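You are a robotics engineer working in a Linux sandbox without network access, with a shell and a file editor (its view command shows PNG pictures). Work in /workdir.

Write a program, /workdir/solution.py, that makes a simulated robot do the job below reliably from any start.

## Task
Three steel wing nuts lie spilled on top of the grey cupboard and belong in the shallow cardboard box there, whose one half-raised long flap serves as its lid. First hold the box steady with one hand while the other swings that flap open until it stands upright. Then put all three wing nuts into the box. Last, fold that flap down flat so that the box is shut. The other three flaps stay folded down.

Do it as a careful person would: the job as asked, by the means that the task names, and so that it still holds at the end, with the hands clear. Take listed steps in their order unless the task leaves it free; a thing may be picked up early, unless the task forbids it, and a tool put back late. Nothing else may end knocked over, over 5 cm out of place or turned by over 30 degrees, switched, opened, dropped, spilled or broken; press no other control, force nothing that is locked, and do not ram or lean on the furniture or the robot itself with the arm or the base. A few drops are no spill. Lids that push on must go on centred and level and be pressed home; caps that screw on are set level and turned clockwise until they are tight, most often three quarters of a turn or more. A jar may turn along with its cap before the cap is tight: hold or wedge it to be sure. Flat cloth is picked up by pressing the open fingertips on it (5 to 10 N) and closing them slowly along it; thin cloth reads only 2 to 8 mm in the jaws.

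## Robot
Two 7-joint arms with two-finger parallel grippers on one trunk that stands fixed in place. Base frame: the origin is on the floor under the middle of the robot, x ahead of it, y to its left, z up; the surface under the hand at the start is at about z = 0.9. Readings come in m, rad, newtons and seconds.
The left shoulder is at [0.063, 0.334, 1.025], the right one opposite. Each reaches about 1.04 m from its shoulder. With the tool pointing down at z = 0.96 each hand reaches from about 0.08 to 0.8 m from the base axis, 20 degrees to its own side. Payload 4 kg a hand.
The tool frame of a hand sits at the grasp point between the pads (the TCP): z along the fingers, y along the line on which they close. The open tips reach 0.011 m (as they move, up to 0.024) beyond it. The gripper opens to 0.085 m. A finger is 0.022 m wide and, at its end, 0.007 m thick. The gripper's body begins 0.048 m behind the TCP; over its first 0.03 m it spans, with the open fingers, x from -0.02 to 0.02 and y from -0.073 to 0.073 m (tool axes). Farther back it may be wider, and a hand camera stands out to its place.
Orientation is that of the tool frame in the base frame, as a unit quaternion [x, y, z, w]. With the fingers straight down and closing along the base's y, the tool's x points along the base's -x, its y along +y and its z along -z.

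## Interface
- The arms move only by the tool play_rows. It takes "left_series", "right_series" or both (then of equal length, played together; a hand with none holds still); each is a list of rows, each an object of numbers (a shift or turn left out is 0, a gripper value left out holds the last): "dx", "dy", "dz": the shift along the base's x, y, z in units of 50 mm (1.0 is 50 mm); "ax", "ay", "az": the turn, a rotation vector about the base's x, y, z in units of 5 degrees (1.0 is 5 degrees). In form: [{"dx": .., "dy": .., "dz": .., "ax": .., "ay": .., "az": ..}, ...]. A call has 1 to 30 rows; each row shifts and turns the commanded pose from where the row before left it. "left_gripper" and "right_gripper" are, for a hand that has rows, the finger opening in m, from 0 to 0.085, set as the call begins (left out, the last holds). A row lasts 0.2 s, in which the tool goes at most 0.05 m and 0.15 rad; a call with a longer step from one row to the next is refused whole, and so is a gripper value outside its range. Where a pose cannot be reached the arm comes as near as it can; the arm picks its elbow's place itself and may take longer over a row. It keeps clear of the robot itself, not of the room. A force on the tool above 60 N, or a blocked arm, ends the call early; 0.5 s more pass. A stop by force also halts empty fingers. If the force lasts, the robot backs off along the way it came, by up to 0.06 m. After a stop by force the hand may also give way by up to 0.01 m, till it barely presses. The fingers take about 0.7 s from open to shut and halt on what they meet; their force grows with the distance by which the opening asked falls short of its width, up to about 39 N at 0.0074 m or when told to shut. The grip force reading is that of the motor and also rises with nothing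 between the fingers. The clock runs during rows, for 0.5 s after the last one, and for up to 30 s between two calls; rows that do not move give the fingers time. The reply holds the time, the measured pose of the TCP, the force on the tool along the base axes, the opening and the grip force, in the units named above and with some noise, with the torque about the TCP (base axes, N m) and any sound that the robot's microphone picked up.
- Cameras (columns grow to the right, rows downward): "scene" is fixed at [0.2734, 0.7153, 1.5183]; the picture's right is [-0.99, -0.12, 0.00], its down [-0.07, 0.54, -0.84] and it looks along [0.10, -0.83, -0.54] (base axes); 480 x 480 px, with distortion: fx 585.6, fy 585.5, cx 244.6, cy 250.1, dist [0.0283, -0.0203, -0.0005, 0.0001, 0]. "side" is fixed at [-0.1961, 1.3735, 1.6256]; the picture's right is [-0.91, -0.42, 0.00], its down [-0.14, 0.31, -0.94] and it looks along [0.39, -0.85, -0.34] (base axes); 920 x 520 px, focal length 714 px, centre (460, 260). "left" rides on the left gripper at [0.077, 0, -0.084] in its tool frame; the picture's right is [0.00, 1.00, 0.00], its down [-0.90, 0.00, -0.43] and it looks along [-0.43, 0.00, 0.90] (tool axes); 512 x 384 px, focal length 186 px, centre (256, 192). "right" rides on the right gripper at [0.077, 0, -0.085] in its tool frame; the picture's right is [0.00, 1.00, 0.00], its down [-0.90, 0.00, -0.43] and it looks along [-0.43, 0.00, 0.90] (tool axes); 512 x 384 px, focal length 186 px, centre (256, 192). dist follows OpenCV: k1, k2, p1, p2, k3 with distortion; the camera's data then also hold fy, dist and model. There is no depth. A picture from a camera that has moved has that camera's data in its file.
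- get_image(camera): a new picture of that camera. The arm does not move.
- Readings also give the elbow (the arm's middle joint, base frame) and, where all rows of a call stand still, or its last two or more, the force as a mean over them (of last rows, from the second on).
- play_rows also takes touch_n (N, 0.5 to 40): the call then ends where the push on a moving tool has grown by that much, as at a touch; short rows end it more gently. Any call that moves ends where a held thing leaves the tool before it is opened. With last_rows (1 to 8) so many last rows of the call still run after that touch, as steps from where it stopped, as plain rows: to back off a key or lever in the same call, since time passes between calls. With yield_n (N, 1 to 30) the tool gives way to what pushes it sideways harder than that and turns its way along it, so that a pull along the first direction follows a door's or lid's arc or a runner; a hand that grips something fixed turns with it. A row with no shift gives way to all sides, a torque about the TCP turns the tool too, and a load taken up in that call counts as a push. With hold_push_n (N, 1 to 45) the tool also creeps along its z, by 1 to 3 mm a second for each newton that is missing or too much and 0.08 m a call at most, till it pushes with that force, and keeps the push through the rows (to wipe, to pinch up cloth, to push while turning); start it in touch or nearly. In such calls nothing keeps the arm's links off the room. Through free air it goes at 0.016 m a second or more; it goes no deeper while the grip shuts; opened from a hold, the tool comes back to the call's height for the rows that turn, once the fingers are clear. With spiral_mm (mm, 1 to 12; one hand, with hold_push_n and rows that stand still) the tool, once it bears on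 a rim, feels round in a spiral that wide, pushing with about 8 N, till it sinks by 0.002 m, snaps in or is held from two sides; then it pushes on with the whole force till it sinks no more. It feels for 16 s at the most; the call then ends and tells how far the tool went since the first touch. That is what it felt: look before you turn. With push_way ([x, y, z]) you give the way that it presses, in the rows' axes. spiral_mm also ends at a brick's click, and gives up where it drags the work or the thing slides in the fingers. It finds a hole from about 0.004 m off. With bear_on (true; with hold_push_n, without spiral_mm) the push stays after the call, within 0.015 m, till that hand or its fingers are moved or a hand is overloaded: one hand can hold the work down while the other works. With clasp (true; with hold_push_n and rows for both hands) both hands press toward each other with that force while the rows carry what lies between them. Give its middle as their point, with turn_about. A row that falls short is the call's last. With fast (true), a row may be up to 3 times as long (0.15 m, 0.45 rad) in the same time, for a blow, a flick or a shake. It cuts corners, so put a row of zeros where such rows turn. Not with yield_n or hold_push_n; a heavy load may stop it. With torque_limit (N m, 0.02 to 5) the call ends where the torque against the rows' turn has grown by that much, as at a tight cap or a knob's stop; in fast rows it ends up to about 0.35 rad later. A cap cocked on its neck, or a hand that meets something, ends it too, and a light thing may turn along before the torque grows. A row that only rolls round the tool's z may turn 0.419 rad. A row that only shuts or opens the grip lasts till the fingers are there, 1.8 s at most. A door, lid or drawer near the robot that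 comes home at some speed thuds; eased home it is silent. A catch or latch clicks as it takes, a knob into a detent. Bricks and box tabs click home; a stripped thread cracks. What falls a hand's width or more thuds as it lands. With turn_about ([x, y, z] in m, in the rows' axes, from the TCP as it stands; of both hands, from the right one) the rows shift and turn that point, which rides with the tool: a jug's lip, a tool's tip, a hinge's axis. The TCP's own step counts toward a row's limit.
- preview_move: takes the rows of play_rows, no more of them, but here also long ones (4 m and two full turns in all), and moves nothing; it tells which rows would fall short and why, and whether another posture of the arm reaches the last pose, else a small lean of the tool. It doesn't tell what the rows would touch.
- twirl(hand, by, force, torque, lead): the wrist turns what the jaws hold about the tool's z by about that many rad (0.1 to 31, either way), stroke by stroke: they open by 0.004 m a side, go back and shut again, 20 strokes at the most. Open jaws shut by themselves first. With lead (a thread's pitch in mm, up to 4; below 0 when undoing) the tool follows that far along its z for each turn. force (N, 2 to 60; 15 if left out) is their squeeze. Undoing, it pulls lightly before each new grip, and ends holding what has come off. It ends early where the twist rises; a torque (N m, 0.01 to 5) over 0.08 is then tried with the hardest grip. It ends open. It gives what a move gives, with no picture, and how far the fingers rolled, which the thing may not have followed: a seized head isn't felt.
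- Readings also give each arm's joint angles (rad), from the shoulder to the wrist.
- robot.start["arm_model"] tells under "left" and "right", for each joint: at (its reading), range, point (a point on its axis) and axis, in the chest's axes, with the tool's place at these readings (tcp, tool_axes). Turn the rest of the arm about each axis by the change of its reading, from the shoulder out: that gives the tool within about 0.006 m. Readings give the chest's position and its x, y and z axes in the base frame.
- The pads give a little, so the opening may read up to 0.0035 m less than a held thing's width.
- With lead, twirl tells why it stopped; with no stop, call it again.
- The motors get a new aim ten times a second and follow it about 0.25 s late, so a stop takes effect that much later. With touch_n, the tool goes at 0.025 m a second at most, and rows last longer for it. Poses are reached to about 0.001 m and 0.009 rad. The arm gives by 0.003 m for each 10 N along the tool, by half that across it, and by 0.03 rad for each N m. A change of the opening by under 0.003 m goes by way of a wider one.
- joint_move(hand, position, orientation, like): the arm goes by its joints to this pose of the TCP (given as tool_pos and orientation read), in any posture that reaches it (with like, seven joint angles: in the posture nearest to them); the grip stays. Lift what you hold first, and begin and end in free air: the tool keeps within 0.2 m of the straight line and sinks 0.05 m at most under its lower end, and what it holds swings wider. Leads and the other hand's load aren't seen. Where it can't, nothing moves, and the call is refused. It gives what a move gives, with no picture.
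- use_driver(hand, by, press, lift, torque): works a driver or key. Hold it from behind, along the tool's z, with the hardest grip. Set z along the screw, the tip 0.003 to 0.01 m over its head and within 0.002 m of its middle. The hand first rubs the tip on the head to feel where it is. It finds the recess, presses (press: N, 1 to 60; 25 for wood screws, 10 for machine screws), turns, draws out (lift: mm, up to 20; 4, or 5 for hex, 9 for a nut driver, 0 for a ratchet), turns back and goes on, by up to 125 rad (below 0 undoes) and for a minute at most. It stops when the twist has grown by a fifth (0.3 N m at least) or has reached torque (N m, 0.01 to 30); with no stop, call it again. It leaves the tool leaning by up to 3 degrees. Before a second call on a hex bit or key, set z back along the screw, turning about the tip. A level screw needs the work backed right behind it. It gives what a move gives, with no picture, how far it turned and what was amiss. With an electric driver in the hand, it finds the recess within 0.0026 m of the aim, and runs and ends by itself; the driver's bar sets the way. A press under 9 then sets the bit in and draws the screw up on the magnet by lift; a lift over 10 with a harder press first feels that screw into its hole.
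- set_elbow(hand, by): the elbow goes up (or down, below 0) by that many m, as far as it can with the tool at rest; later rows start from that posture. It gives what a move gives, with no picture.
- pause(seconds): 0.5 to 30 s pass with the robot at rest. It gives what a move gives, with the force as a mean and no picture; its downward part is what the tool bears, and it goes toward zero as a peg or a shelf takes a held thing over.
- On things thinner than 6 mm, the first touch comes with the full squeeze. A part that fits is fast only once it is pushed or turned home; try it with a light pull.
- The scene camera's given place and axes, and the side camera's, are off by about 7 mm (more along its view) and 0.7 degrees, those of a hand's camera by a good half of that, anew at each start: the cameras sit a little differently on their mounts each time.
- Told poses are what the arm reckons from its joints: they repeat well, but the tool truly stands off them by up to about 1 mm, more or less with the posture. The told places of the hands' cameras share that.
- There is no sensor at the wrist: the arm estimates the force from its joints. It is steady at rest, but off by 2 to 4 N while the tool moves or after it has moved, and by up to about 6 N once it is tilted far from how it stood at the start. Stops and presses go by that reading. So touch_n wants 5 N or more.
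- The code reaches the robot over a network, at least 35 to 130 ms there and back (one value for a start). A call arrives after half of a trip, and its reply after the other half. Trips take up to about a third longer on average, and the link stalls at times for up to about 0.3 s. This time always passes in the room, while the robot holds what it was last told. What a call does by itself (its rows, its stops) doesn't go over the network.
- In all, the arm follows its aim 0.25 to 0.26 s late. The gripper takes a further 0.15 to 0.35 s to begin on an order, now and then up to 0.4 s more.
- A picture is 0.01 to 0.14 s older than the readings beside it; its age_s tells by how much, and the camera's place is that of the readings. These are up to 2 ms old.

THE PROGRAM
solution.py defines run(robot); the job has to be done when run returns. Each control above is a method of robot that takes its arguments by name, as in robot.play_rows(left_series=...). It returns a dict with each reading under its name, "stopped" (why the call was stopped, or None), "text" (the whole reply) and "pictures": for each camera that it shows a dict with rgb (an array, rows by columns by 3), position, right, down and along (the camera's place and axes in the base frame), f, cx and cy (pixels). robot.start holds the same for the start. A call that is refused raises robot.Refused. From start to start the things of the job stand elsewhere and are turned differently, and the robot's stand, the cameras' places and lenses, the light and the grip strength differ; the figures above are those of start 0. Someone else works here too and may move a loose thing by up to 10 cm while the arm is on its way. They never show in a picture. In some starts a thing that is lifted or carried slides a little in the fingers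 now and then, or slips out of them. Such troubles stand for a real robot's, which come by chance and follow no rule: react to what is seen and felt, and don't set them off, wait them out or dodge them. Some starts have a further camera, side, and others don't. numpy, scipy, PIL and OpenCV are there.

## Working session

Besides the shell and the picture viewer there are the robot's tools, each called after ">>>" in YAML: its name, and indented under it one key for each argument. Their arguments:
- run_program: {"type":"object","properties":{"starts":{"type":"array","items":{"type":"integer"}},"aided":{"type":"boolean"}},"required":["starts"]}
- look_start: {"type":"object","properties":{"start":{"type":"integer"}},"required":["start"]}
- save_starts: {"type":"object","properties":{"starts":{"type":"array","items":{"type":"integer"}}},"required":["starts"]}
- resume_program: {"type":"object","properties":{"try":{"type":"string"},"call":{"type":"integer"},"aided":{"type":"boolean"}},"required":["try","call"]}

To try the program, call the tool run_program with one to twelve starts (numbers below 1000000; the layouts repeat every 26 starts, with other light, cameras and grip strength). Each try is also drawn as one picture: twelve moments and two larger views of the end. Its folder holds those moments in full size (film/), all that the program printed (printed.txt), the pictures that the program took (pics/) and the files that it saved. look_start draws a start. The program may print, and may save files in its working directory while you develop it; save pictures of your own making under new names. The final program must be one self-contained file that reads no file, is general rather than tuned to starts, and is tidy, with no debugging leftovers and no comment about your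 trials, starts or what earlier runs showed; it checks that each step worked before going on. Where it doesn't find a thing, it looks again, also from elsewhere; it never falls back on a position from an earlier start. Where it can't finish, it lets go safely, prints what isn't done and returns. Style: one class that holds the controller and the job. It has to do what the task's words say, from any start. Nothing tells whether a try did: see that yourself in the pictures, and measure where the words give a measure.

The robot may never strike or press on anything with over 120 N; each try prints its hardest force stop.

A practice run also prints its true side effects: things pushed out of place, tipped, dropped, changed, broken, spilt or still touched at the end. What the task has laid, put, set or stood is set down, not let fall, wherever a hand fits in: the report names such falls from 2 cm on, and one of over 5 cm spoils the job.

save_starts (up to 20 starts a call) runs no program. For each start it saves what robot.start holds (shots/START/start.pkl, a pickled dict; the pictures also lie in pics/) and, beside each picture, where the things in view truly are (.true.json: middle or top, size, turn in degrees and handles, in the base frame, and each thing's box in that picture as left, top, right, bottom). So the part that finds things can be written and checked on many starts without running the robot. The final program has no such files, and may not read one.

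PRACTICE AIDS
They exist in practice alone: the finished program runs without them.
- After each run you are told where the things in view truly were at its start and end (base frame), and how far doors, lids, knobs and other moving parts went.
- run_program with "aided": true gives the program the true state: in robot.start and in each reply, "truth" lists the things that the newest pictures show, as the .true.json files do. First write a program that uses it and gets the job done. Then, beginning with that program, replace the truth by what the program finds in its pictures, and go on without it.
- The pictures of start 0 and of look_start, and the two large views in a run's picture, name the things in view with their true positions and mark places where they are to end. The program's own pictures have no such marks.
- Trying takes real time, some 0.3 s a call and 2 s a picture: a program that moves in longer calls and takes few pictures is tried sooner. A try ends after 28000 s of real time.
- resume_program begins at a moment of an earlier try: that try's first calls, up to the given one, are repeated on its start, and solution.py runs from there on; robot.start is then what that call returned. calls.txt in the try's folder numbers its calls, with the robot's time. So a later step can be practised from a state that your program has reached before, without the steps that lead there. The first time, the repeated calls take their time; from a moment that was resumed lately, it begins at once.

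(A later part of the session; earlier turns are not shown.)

```bash
cd /workdir && sed -n 330,640p solution.py
```

```text
        shift = np.zeros(3)
        for spacing, count in ((0.0012, 13), (0.0002, 6)):
            shifts = shift + spacing * np.array(list(itertools.product(range(-count, count + 1), repeat=3)))
            values = self.sample(view, blue, pose[:3] + (pairs - shifts[:, None]) @ axes.T)
            contrast = np.tanh(values[:, :len(edges)] - values[:, len(edges):]).mean(1)
            shift = shifts[contrast.argmax()]
        if contrast.max() > 0.4:
            self.camera_shift[hand] = shift

    def look(self, hand):
        """A new picture from a hand, with its colours relative to the cupboard and the part no hand covers."""
        view = dict(self.robot.get_image(camera=hand)["pictures"][hand], hand=hand)
        view["position"] = view["position"] + self.axes(self.pose(hand)) @ self.camera_shift[hand]
        solids = []
        for name in SIDE:
            pose = self.pose(name)
            for middle, half in zip(*self.hand_blocks(self.width(name))):
                corners = pose[:3] + (middle + CORNERS * half) @ self.axes(pose).T
                ahead = (corners - view["position"]) @ view["along"] > 0.015
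                if ahead.sum() >= 4 and (name != hand or middle[0] < 0.01):
                    solids.append(corners[ahead])
        view["free"] = 1 - cv2.dilate(self.outline(view, solids), np.ones((7, 7)))
        view["colours"] = self.colours(view["rgb"], 0.8) - self.grey[hand]
        return view

    # ------------------------------------------------------------------ finding things

    @staticmethod
    def cardboard(view):
        """Per pixel: 1 for cardboard, -1 for what lies behind it, 0 for what may stand in front."""
        yellow, red = view["colours"][..., 1], view["colours"][..., 2]
        vote = np.clip((yellow - 0.46) / 0.12, -1, 1)
        vote[(vote > 0) & (red < 0.15 * yellow)] = -1
        vote = cv2.dilate(vote, cv2.getStructuringElement(cv2.MORPH_CROSS, (3, 3)))
        vote[(red > 0.45 * yellow + 0.1) | (yellow > 1.3)] = 0
        return vote * view["free"]

    def fit_box(self, views, guess):
        """The box whose outline fits the cardboard in the views best, and the share of its outline that matches."""
        votes = [self.cardboard(view) for view in views]
        scale = np.array([0.01, 0.01, 0.05, 0.15])

        def covered(box, weights):
            solids = self.box_solids(box)
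            return sum(np.vdot(self.outline(view, solids), weight) for view, weight in zip(views, weights))

        def refine(box, size):
            simplex = box / scale + size * np.vstack([np.zeros(4), np.eye(4)])
            options = {"initial_simplex": simplex, "xatol": 0.02, "fatol": 2, "maxfev": 300}
            fit = minimize(lambda b: -covered(b * scale, votes), simplex[0], method="Nelder-Mead", options=options)
            return fit.x * scale

        if guess is None:
            plane = self.grid(0.01) + [0, 0, BOX_TOP]
            brown = sum(self.sample(view, vote, plane) for view, vote in zip(views, votes)) > 0.5
            if not brown.any():
                return None, 0
            guess = np.r_[np.median(plane[brown], 0)[:2], 0, 45 * DEG]
        box = refine(guess, 2)
        lids = [np.r_[box[:3], angle] for angle in np.arange(-20, 91, 5) * DEG]
        box = refine(max(lids, key=lambda b: covered(b, votes)), 0.4)
        return box, covered(box, votes) / max(covered(box, np.abs(votes)), 3000)

    def find_box(self, views):
        """Note where the views show the box and its lid. Returns whether they do."""
        box, match = self.fit_box(views, self.box)
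        if match < 0.9:
            box, match = self.fit_box(views, None)
        if match > 0.8:
            self.note_box(box)
        return match > 0.8

    def note_box(self, box):
        self.box = box
        self.obstacles = np.vstack([self.box_surface(), self.clutter])

    @staticmethod
    def bare(view):
        """Per pixel: 1 where the cupboard's top shows with nothing before it, not even the tint of clear plastic."""
        bright, yellow, red = np.moveaxis(cv2.GaussianBlur(view["colours"], (0, 0), 1.5), -1, 0)
        grey = (bright > -0.6) & (np.abs(yellow) < 0.08) & (red > -0.04) & (red < 0.08) & (view["free"] > 0.99)
        yellow = yellow - 0.5 * np.maximum(red, 0)      # less the glow of coloured things on the top
        v, u = np.indices(grey.shape) / grey.shape[1]
        terms, plain = np.dstack([u ** 0, u, v, u * u, u * v, v * v]), grey
        for limit in (0.02, 0.012, 0.008, 0.008):
            tint = yellow - terms @ np.linalg.lstsq(terms[plain][::7], yellow[plain][::7], rcond=None)[0]
            plain = grey & (tint < limit) & (tint > -0.03)
        plastic = (tint > 0.015) & ndimage.binary_erosion(grey, iterations=3)
        return np.float32(grey & (tint < 0.03) & ~ndimage.binary_dilation(plastic, np.ones((7, 7))))

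    def on_top(self, points, margin):
        """Whether points lie over the cupboard's top, that far from its edges."""
        return ((points[..., :2] > self.top[0] + margin) & (points[..., :2] < self.top[1] - margin)).all(-1)

    def find_clutter(self, views):
        """Find the edges of the cupboard's top and the room that the other things and the wall behind take up."""
        cells = self.grid(0.01)[:, :, None] + np.arange(0.005, 0.24, 0.01)[:, None] * [0, 0, 1]
        clear = sum(self.sample(view, self.bare(view), cells) > 0.5 for view in views)
        patches, _ = ndimage.label(clear[..., 0] >= 2)
        if not patches.any():
            raise RuntimeError("the cupboard was not found")
        top = cells[patches == np.bincount(patches[patches > 0]).argmax(), 0, :2]
        self.top = top.min(0) - 0.005, top.max(0) + 0.005
        hiding = tinting = 0     # in how many views a cell lies before the top, and before a part that shines through
        for view in views:
            ray = cells - view["position"]
            behind = view["position"] + ray * (TABLE_Z - view["position"][2]) / ray[..., 2:]
            in_sight = view["free"] * (1 - self.outline(view, self.box_solids(self.box)))
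            before_top = self.on_top(behind, 0) & (self.sample(view, in_sight, cells) > 0.99)
            hiding += before_top
            tinting += before_top & (np.abs(self.sample(view, view["colours"], cells)[..., 1]) < 0.25)
        beside_box = (np.abs(self.to_box(cells)[..., :2]) > [BOX_X + 0.01, BOX_Y + 0.01]).any(-1)
        taken = (clear == 0) & beside_box & self.on_top(cells, 0.015)
        feet = ndimage.binary_opening(taken[..., :4].all(-1) & (hiding[..., 0] > 0), np.ones((3, 3)))
        gap = ndimage.distance_transform_edt(~feet)[..., None]
        taken &= (gap <= 1) | (gap <= 6) & (tinting >= 3)
        roots = taken & (gap == 0) & (cells[..., 2] < TABLE_Z + 0.04)
        taken = ndimage.binary_propagation(roots, np.ones((3, 3, 3)), taken)
        wall = cells[0, ::2, ::2].reshape(-1, 3) * [0, 1, 1] + [self.top[1][0] + 0.01, 0, 0]
        self.clutter = np.vstack([cells[taken & ~ndimage.binary_erosion(taken)], wall])
        self.feet = cells[feet, 0]
        self.note_box(self.box)

    @staticmethod
    def grid(step):
        """Points that far apart on the plane of the cupboard's top."""
        x, y = np.meshgrid(np.arange(*AREA[0], step), np.arange(*AREA[1], step), indexing="ij")
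        return np.dstack([x, y, np.full_like(x, TABLE_Z)])

    def support(self, points):
        """The height of the surface that a nut at these places would lie on: cupboard, flap or box floor."""
        x, y, _ = np.moveaxis(self.to_box(points), -1, 0)
        opening = (x > OPENING_X[0]) & (x < OPENING_X[1]) & (np.abs(y) < OPENING_Y)
        top = np.where(opening, BOX_FLOOR, np.where(x > OPENING_X[0], BOX_TOP - CARD, BOX_TOP))
        return TABLE_Z + top * ((np.abs(x) < BOX_X) & (np.abs(y) < BOX_Y))

    def steel(self, view, points):
        """How much each point stands out from its surface as steel does; NaN where the view does not show it."""
        size = int(view["f"] * 0.034 / (view["position"][2] - TABLE_Z)) | 1
        levels = np.uint8(np.clip(view["colours"] * 60 + 128.5, 0, 255))
        ground = cv2.medianBlur(levels, size) / np.float32(60) - 128 / 60
        bright, yellow, red = np.moveaxis(ground, -1, 0)
        change = view["colours"] - ground
        grey = (np.abs(yellow) < 0.2) & (np.abs(red) < 0.1) & (bright > -0.65)
        brown = (yellow > 0.3) & (red > 0.15 * yellow) & (red < 0.45 * yellow + 0.1)
        on_cupboard = np.where(grey, np.abs(change[..., 0]) * (np.abs(change[..., 1]) < 0.25), np.nan)
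        on_box = np.where(brown, np.maximum(-change[..., 1], 0) * 0.6 / np.maximum(yellow, 0.5), np.nan)
        raised = points[..., 2] > TABLE_Z + NUT_MIDDLE + 0.001
        contrast = np.where(raised, self.sample(view, on_box, points), self.sample(view, on_cupboard, points))
        ray = view["position"] - points
        ray /= ray[..., 2:]
        seen = (self.sample(view, view["free"], points) > 0.99) & (np.linalg.norm(ray[..., :2], axis=-1) < 1.3)
        seen &= raised | self.on_top(points - ray * NUT_MIDDLE, 0.003)
        for share in (0.3, 0.6, 1):
            passing = points + ray * share * np.maximum(TABLE_Z + BOX_TOP - CARD - 0.001 - points[..., 2:], 0)
            seen &= passing[..., 2] > self.support(passing)
        return np.where(seen, np.minimum(contrast, 0.5), np.nan)

    @staticmethod
    def nut_pattern(yaw):
        """A filter that answers to a hub with two wings in this direction, and not to lines or rough patches."""
        x, y = np.mgrid[-26:27, -26:27] * MAP_STEP
        along, across = np.abs(x * np.cos(yaw) + y * np.sin(yaw)), np.abs(y * np.cos(yaw) - x * np.sin(yaw))
        nut = np.exp(-(along / 0.019) ** 4 - (across / 0.004) ** 2) + np.exp(-(np.hypot(x, y) / 0.007) ** 4)
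        beyond = (along > 0.028) & (along < 0.039) & (across < 0.005)
        beside = (along < 0.025) & (across > 0.014) & (across < 0.022)
        return np.float32(nut / nut.sum() - 0.5 * beyond / beyond.sum() - 0.7 * beside / beside.sum())

    def find_nuts(self, views, least):
        """The nuts in the views, the clearest first, each as [x, y, z under it, wing direction, match]."""
        points = self.grid(MAP_STEP)
        points[..., 2] = self.support(points) + NUT_MIDDLE
        contrasts = np.array([self.steel(view, points) for view in views])
        count = np.isfinite(contrasts).sum(0)
        seen = count >= min(len(views), 2)
        contrast = np.where(seen, np.nansum(contrasts, 0) / np.maximum(count, 1), 0).astype(np.float32)
        yaws = np.arange(-90, 90, 7.5) * DEG
        answers = np.array([cv2.filter2D(contrast, -1, self.nut_pattern(yaw)) for yaw in yaws])
        score = answers.max(0) * (cv2.blur(np.float32(seen), (13, 13)) > 0.8)
        score *= np.minimum(count / min(len(views), 3), 1) ** 2
        score *= cKDTree(self.feet[:, :2]).query(points[..., :2], distance_upper_bound=0.015)[0] > 1
        nuts = []
        while len(nuts) < 8 and score.max() > least:
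            peak = np.unravel_index(score.argmax(), score.shape)
            yaw = yaws[answers[(slice(None), *peak)].argmax()]
            nuts.append(np.r_[points[peak] - [0, 0, NUT_MIDDLE], yaw, score.max()])
            score = score * (np.linalg.norm(points[..., :2] - nuts[-1][:2], axis=-1) > 0.028)
        return nuts

    def pin_down(self, view, nut):
        """A nut's exact place in a close view: by its hole and wing edges if it stands, by its V shape if it lies."""
        steps, angles = np.linspace(-0.016, 0.016, 41), np.arange(0, 360, 6) * DEG
        middles = nut[:3] + np.array(list(itertools.product(steps, steps, [0])))
        along = np.c_[np.cos(angles), np.sin(angles), 0 * angles]
        across, up = np.roll(along, -15, 0), np.array([0, 0, 1])
        bright = view["colours"][..., 0]
        box = self.outline(view, self.box_solids(self.box))
        box_edge = cv2.morphologyEx(box, cv2.MORPH_GRADIENT, np.ones((13, 13)))
        change = view["colours"] - cv2.GaussianBlur(view["colours"], (0, 0), 3)
        detail = np.maximum(-change[..., 1], 0) if nut[2] > TABLE_Z else np.minimum(np.abs(change[..., 0]), 0.25)
        detail = cv2.GaussianBlur(detail, (0, 0), 1) * view["free"] * (1 - 0.8 * box_edge)

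        ring = NUT_MIDDLE * up + np.multiply.outer([0.0012, 0.0046], along[::5])
        hole, rim = (self.sample(view, bright, middles[:, None] + circle) for circle in ring)
        hub = middles[(np.sort(rim)[:, 1:5].mean(1) - hole.mean(1)).argmax()]
        wings = np.stack([hub + r * along + z * up for r, z in np.linspace((0.009, 0.013), (0.018, 0.0195), 8)], 1)
        left, on, right = (self.sample(view, bright, wings + off * across[:, None]) for off in (-0.0025, 0, 0.0025))
        ridge = np.minimum(np.abs(on - (left + right) / 2), 0.4).mean(1)
        turn = np.sqrt(ridge).reshape(2, -1).sum(0).argmax()
        standing = self.sample(view, detail, np.hstack([wings[turn::30], [hub + ring[1, ::3]] * 2])).mean()

        vee = [u * along + (0.9 * abs(u) - 0.008) * across + 0.005 * up for u in np.linspace(-0.017, 0.017, 12)]
        lying = np.mean([self.sample(view, detail, middles[:, None] + point) for point in vee], 0)
        if standing > 0.72 * lying.max():
            return np.r_[hub, angles[turn], nut[4]]
        middle, turn = np.unravel_index(lying.argmax(), lying.shape)
        return np.r_[middles[middle], angles[turn] % np.pi, nut[4]]

    def inside(self, nut):
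        return TABLE_Z < nut[2] < TABLE_Z + BOX_TOP / 2

    def survey(self):
        """Look over the cupboard from several places, new ones each time. Returns the views."""
        for _ in range(3):
            self.park(*SIDE)
            shift = np.r_[LOOKOUT_SHIFTS[self.surveys % len(LOOKOUT_SHIFTS)], 0, 0, 0, 0]
            self.surveys += 1
            views = []
            for goals in LOOKOUTS:
                self.travel({hand: goal + shift for hand, goal in goals.items()}, OPEN)
                views += [self.look(hand) for hand in goals]
            if self.find_box(views):
                self.find_clutter(views)
                return views
        raise RuntimeError("the box was not found")

    def look_at_box(self, hand):
        """Look at the box from in front and above, as the lid hardly shows edge-on. Returns whether it was seen."""
        side, views = SIDE[hand], []
        poses = [np.r_[self.from_box([x, 0.06 * side, z]), self.box_turn(lean * DEG, 0, 10 * DEG * side)]
                 for x, z, lean in ((-0.16, 0.29, 25), (0.04, 0.23, 12))]
        for pose in sorted(poses, key=lambda pose: np.linalg.norm(pose[:3] - self.pose(hand)[:3])):
            self.travel({hand: pose})
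            views.append(self.look(hand))
        return self.find_box(views)

    def box_unmoved(self, hand):
        """Whether a new picture shows the box where it was last seen; if it stands elsewhere, that is noted."""
        box, match = self.fit_box([self.look(hand)], self.box)
        moved = (np.abs(box - self.box)[:3] > [0.007, 0.014, 2 * DEG]).any()
        if moved and match > 0.9:
            self.note_box(np.r_[box[:3], self.box[3]])
        return match > 0.8 and not moved

    def look_into_box(self, hand):
        """Note where nuts lie on the box's floor."""
        side = SIDE[hand]
        above = self.from_box([0.05, 0.01 * side, 0.15])
        poses = [np.r_[above, self.box_turn(12 * DEG, -lean * DEG * side, 12 * DEG * side)] for lean in (0, 12, 24)]
        self.travel({hand: next((pose for pose in poses if self.comfortable(hand, pose)), poses[-1])})
        nuts = self.find_nuts([self.look(hand)], CLEAR)
        self.packed = [self.to_box(nut[:3])[:2] for nut in nuts if self.inside(nut)]

    # ------------------------------------------------------------------ the lid

    def lid_pose(self, angle, out, off, turn, tip):
        """The pose with this turn that has a point of the tool so far out on the lid and so far off it."""
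        turn = self.box_turn(*turn)
        return np.r_[self.from_box(self.on_lid(angle, out, LID_Y, off)) - self.axes(np.r_[0, 0, 0, turn]) @ tip, turn]

    def hold_box(self):
        """Grip the box's near upper edge with the left hand and bear down on it. Returns whether it holds."""
        lean, width = 40 * DEG, 0.04
        tips = self.from_box([width / 2 * np.cos(lean) - BOX_X - 0.004, HOLD_Y, BOX_TOP - width / 2 * np.sin(lean)])
        hold = self.backed_off(np.r_[tips, self.box_turn(lean, 0, 90 * DEG)], self.finger_reach(width))
        self.travel({"right": LOOKOUTS[0]["right"]})
        if not (self.travel({"left": hold + [-0.01, 0, 0.04, 0, 0, 0]}, width) and self.box_unmoved("right")):
            return False
        self.move("left", [hold + [0, 0, 0.01, 0, 0, 0]], step=0.01)
        self.move("left", [hold - [0, 0, 0.012, 0, 0, 0]], step=0.0015, touch_n=6)
        if self.state["stopped"] and self.pose("left")[2] < hold[2] + 0.008:
            self.bear_down()
            self.bear_down(width - 0.011)
            if self.state["stopped"] or not self.holds_box():
                self.bear_down()
            if self.holds_box():
                return True
        self.let_go_of_box()
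        return False

    def bear_down(self, opening=None):
        self.grip("left", opening, hold_push_n=12, push_way=[0, 0, -1], bear_on=True)

    def holds_box(self):
        return self.state["left_wrist_force"][2] > 6

    def let_go_of_box(self):
        self.move("left", [self.pose("left") + [-0.012, 0, 0.045, 0, 0, 0]], 0.045, step=0.012)

    def push_lid_up(self, goal):
        """Push the lid from below, with the far edge of the shut fingertips, up to this angle."""
        def at(angle, off):
            return self.lid_pose(angle, FLAP - 0.019, off, [45 * DEG, 0, 0], [-0.011, 0, self.finger_reach(0)])

        start = self.box[3]
        if self.travel({"right": self.backed_off(at(start, -0.016), 0.07)}, 0) and self.holds_box():
            self.move("right", [at(start, -0.016)], step=0.015)
            self.move("right", [at(angle, -CARD / 2) for angle in np.linspace(start, goal, 12)], touch_n=15)
            self.move("right", [self.backed_off(self.pose("right"), 0.05)], step=0.02)

    def hook_lid(self):
```

```bash
cd /workdir && sed -n 640,930p solution.py
```

```text
    def hook_lid(self):
        """Reach over the lid's edge with one fingertip, which fits in close to a wall, and draw it halfway down."""
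        def at(angle, out, off):
            return self.lid_pose(angle, out, off, [40 * DEG, 0, -90 * DEG], [0, width / 2, self.finger_reach(width)])

        start, width = self.box[3], 0.05
        if self.travel({"right": at(start, FLAP + 0.013, -0.015)}, width):
            self.move("right", [at(start, FLAP + 0.013, 0.017)], step=0.002, touch_n=6)
            lowering = self.from_box(self.on_lid(start, -0.021, 0, 0)) - self.from_box(self.on_lid(start, 0, 0, 0))
            over = self.pose("right") - [0.003 if self.state["stopped"] else 0, 0, 0, 0, 0, 0]
            self.move("right", [over])
            self.move("right", [over + np.r_[lowering, 0, 0, 0]], step=0.003, touch_n=8)
            arc = [at(angle, FLAP - min(0.01 + 0.003 * k, 0.02), CARD / 2)
                   for k, angle in enumerate(np.linspace(start + 6 * DEG, 50 * DEG, 12))]
            self.move("right", arc, touch_n=15)
            self.move("right", [self.backed_off(self.pose("right"), 0.05)], step=0.02)

    def press_lid(self, force):
        """Fold the leaning lid down, with the near edge of the shut fingertips, and press it flat."""
        def at(angle, off):
            return self.lid_pose(angle, FLAP - 0.022, off, [30 * DEG, 0, -15 * DEG], [0.011, 0, self.finger_reach(0)])

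        start = min(self.box[3], 70 * DEG)
        if self.travel({"right": at(start, 0.03)}, 0):
            self.move("right", [at(angle, CARD / 2) for angle in np.linspace(start, 78 * DEG, 12)], touch_n=15)
            self.move("right", [at(SHUT, -0.008)], step=0.0008, touch_n=force)
            self.move("right", [self.pose("right") + [0, 0, 0.05, 0, 0, 0]], step=0.015)

    def raise_lid(self):
        """Push the lid up for as long as the box is held. Returns whether it is seen to stand upright."""
        goal = UPRIGHT
        for _ in range(4):
            self.push_lid_up(goal)
            if self.look_at_box("right") and self.box[3] < 6 * DEG:
                return True
            if not self.holds_box():
                break
            goal -= np.clip(self.box[3] - UPRIGHT, 0, 6 * DEG) * (self.box[3] < 20 * DEG)
        return False

    def open_lid(self):
        """Hold the box with the left hand while the right swings the lid upright."""
        for _ in range(5):
            self.survey()
            if self.hold_box():
                upright = self.raise_lid()
                self.let_go_of_box()
                if upright:
                    return
        raise RuntimeError("the box could not be held, or its lid does not stay upright")

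    def shut_lid(self):
        """Fold the lid down with the right hand until it is seen to lie flat."""
        self.park(*SIDE)
        presses = 0
        for _ in range(8):
            if not self.look_at_box("right"):
                self.survey()
                self.park(*SIDE)
            if presses and self.box[3] > 82 * DEG:
                return
            if self.box[3] < 35 * DEG:
                self.hook_lid()
            else:
                self.press_lid(min(7 + 3 * presses, 16))
                presses += 1
        raise RuntimeError("the lid does not stay shut")

    # ------------------------------------------------------------------ the nuts

    def plan_grasp(self, hand, nut, others):
        """The best clear grasp of a nut [x, y, z under it, wing direction]: its cost, pose and opening."""
        now = self.pose(hand)
        apart = np.linalg.norm(self.clutter - nut[:3] - [0, 0, NUT_MIDDLE], axis=1) > 0.025
        near = np.vstack([self.box_surface(), self.clutter[apart]])
        near = near[(np.linalg.norm(near[:, :2] - nut[:2], axis=1) < 0.35) & (near[:, 2] > nut[2] + 0.002)]
        near = np.vstack([near] + [other[:3] + [r * np.cos(other[3]), r * np.sin(other[3]), 0.012]
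                                   for other in others for r in (-0.018, 0, 0.018)])
        options = []
        for askew, penalty in ASKEW.items():
            taken = max(NUT_HUB, NUT_SPAN * abs(np.sin(askew * DEG)) + 0.004)
            for half_turns, lean, roll in itertools.product(range(-2, 3), LEANS, ROLLS):
                yaw = nut[3] + askew * DEG + half_turns * np.pi
                if not -60 * DEG < SIDE[hand] * yaw < 260 * DEG:
                    continue
                cos, sin = np.cos(yaw), np.sin(yaw)
                tilt = DEG * np.array([lean * cos - roll * sin, lean * sin + roll * cos])
                pose = self.tips_at(nut[:3] + [0, 0, 0.0012], np.r_[tilt, yaw], NUT_SPAN if askew > 60 else NUT_HUB)
                cost = penalty + lean ** 2 / 100 + roll ** 2 / 20 + abs(yaw) / 2 + np.abs(pose - now)[3:].sum()
                options.append((cost, pose, taken + 0.022))
        best = np.inf, None, None
        for cost, pose, opening in sorted(options, key=lambda option: option[0]):
            if cost >= best[0]:
                break
            path = [pose, self.backed_off(pose, 0.11)]
            if all(self.comfortable(hand, p) for p in path):
                room = self.clearance(path, opening, near)
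                cost += 1200 * max(0.012 - room, 0) + 100 * max(0.025 - room, 0)
                cost += 6 * sum((np.abs(pose - failed) < ALIKE).all() for failed in self.failed_grasps)
                if room > 0.002 and cost < best[0]:
                    best = cost, pose, opening
        return best

    def plan_drop(self, hand, width):
        """The best pose for setting a nut on the box's floor, away from those there, with its cost."""
        now, options = self.pose(hand), []
        places = itertools.product((0.033, 0.045, 0.057), np.linspace(-0.06, 0.06, 11))
        turns = itertools.product((0, 10, 20), (0, 12, -12, 24, -24), (0, 12, 180))
        for (x, y), (lean_x, lean_y, yaw) in itertools.product(places, turns):
            turn = self.box_turn(lean_x * DEG, lean_y * DEG, SIDE[hand] * yaw * DEG)
            crowding = sum(max(0.035 + width / 2 - np.hypot(x - px, y - py), 0) for px, py in self.packed)
            cost = (lean_x + abs(lean_y)) / 8 + abs(turn[2] - now[5]) + (yaw > 90) * 3
            cost += 400 * crowding + 150 * abs(x - np.mean(OPENING_X)) - 60 * abs(y)
            options.append((cost, [x, y, BOX_FLOOR], turn))
        best = np.inf, None
        near = self.obstacles[np.abs(self.to_box(self.obstacles)[:, 1]) < 0.22]
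        for cost, place, turn in sorted(options, key=lambda option: option[0]):
            if cost >= best[0]:
                break
            pose = self.tips_at(self.from_box(place), turn, width)
            path = [pose, self.backed_off(pose, 0.11)]
            if all(self.comfortable(hand, p) for p in path):
                room = self.clearance(path, width + 0.012, near)
                cost += 1500 * max(0.01 - room, 0)
                if room > 0.003 and cost < best[0]:
                    best = cost, pose
        return best

    def holding(self, hand):
        return 0.0012 < self.width(hand) < NUT_SPAN + 0.005

    def viewpoint(self, hand, nut, grasp, opening):
        """A clear pose near the grasp from which the hand's camera looks steeply down on the nut."""
        hover = self.backed_off(grasp, 0.06)
        ray = hover[:3] + self.axes(hover) @ CAMERA - nut[:3]
        if np.hypot(*ray[:2]) > 0.55 * ray[2]:
            for height, ahead in itertools.product((0.12, 0.16), (0.04, 0)):
                pose = np.r_[nut[:3] + [ahead * np.cos(grasp[5]), ahead * np.sin(grasp[5]), height], 0, 0, grasp[5]]
                if self.comfortable(hand, pose) and self.clearance([pose], opening) > 0.012:
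                    return pose
        return hover

    def close_in(self, hand, nut, others):
        """Go to a nut and look again from close by. Returns the grasp and opening that fit what is seen, or None."""
        settled = False
        for looks in range(4):
            _, grasp, opening = self.plan_grasp(hand, nut, others)
            if grasp is None:
                return None
            last = settled or looks == 3
            goal = self.backed_off(grasp, 0.06) if last else self.viewpoint(hand, nut, grasp, opening)
            if not self.travel({hand: goal}, opening):
                self.mishaps[hand] += 1
                self.failed_grasps.append(grasp)
                return None
            if last:
                return grasp, opening
            view, expected = self.look(hand), nut[:2]
            seen = [n for n in self.find_nuts([view], FAINT) if not self.inside(n)]
            near = [n for n in seen if np.linalg.norm(n[:2] - expected) < (0.13 if n[4] > CLEAR else 0.02)]
            if not near:
                return None
            nut = self.pin_down(view, min(near, key=lambda n: np.linalg.norm(n[:2] - expected)))
            others = [n for n in seen if n[4] > CLEAR and np.linalg.norm(n[:2] - nut[:2]) > NUT_SPAN / 2]
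            settled = np.linalg.norm(nut[:2] - expected) < 0.012

    def pick(self, hand, nut, others):
        """Grip a nut and lift it. Returns the grasp, or None if that failed."""
        plan = self.close_in(hand, nut, others)
        if plan is None:
            return None
        grasp, opening = plan
        self.move(hand, [self.backed_off(grasp, 0.035)], step=0.012)
        self.move(hand, [grasp], step=0.005, touch_n=8)
        if self.pose(hand)[2] < grasp[2] + 0.004:
            self.grip(hand, 0)
            if self.holding(hand):
                self.move(hand, [self.backed_off(grasp, 0.025)], step=0.01)
                if self.holding(hand):
                    return grasp
            self.grip(hand, opening)
        self.move(hand, [self.backed_off(grasp, 0.06)], step=0.015)
        self.failed_grasps.append(grasp)
        return None

    def set_down(self, hand, pose, leeway):
        """Lower the held nut until it stands, and let go unless that is too high. Returns whether it was let go."""
        if self.holding(hand):
            self.move(hand, [pose], step=0.003, touch_n=6)
        done = self.holding(hand) and self.pose(hand)[2] < pose[2] + leeway
        if done:
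            self.grip(hand, self.width(hand) + 0.014)
        self.move(hand, [self.backed_off(pose, 0.095)], step=0.02)
        return done

    def place(self, hand, grasp):
        """Carry the nut low over the near flap and set it down in the box, or else back. Returns whether it is in."""
        for _ in range(3):
            _, drop = self.plan_drop(hand, self.width(hand))
            if drop is None:
                break
            above = self.backed_off(drop, 0.092 / -self.axes(drop)[2, 2])
            if not self.travel({hand: np.r_[self.from_box([-0.05, *self.to_box(above[:3])[1:]]), above[3:]]}):
                break
            if self.holding(hand) and self.box_unmoved(hand):
                self.move(hand, [above, self.backed_off(drop, 0.032)], step=0.022)
                if self.set_down(hand, drop, 0.028):
                    return True
            if not self.holding(hand):
                break
        self.grip(hand, 0)
        if self.holding(hand):
            self.travel({hand: self.backed_off(grasp, 0.035)})
            self.set_down(hand, grasp, np.inf)
            self.mishaps[hand] += 1
            self.failed_grasps.append(grasp)
        return False

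    def choose_hand(self, nut, others):
        """The hand that gets this nut into the box most easily, or None if neither can."""
        costs = {hand: self.plan_grasp(hand, nut, others)[0] + self.plan_drop(hand, NUT_HUB)[0]
                 + 50 * max(-side * nut[1] - 0.1, 0) + 8 * self.mishaps[hand] for hand, side in SIDE.items()}
        hand = min(costs, key=costs.get)
        return hand if np.isfinite(costs[hand]) else None

    def pack_nuts(self):
        """Put the nuts into the box one by one; look anew for those that were missed, moved or lost on the way."""
        placed, fruitless, failures = 0, 0, []
        while fruitless < 8:
            found = [nut for nut in self.find_nuts(self.survey(), FAINT) if not self.inside(nut)]
            clear = sum(nut[4] > CLEAR for nut in found)
            for nut in found:
                nut[4] *= 0.8 ** sum(np.linalg.norm(nut[:2] - spot) < 0.02 for spot in failures)
            found.sort(key=lambda nut: -nut[4])
            fewest, most = sorted((placed, len(self.packed)))
            nuts = [nut for k, nut in enumerate(found) if k < NUTS - (fewest if nut[4] > CLEAR else most)]
            if not nuts and most >= NUTS:
                return
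            before = placed
            while nuts:
                nut = nuts.pop(0)
                hand = self.choose_hand(nut, nuts)
                self.park(*SIDE)
                if hand == "right" and nut[1] > 0:
                    self.travel({"left": ASIDE})
                grasp = self.pick(hand, nut, nuts) if hand else None
                if grasp is None:
                    failures.append(nut[:2])
                    continue
                placed += self.place(hand, grasp)
                self.look_into_box(hand)
                if min(placed, len(self.packed)) >= NUTS:
                    return
            fruitless += placed == before or placed > NUTS
        missing = NUTS - max(placed, len(self.packed))
        if missing > 0 and clear:
            raise RuntimeError(f"{missing} of the wing nuts could not be picked up and set down in the box")
        if missing > 0:
            print(f"Not sure: {missing} of the wing nuts can be seen neither in the box nor on the cupboard.")

    # ------------------------------------------------------------------ the job

    def run(self):
        """Do the steps in their order. Each ends with empty hands, also where it has to give up."""
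        for hand in SIDE:
            self.calibrate(hand)
        to_do = {"opening the box": self.open_lid, "putting the wing nuts in": self.pack_nuts,
                 "shutting the box": self.shut_lid}
        try:
            for name, step in list(to_do.items()):
                step()
                del to_do[name]
        except RuntimeError as reason:
            print(f"Not done: {', '.join(to_do)} ({reason}).")
        self.park(*SIDE)


def run(robot):
    WingNutJob(robot).run()
```

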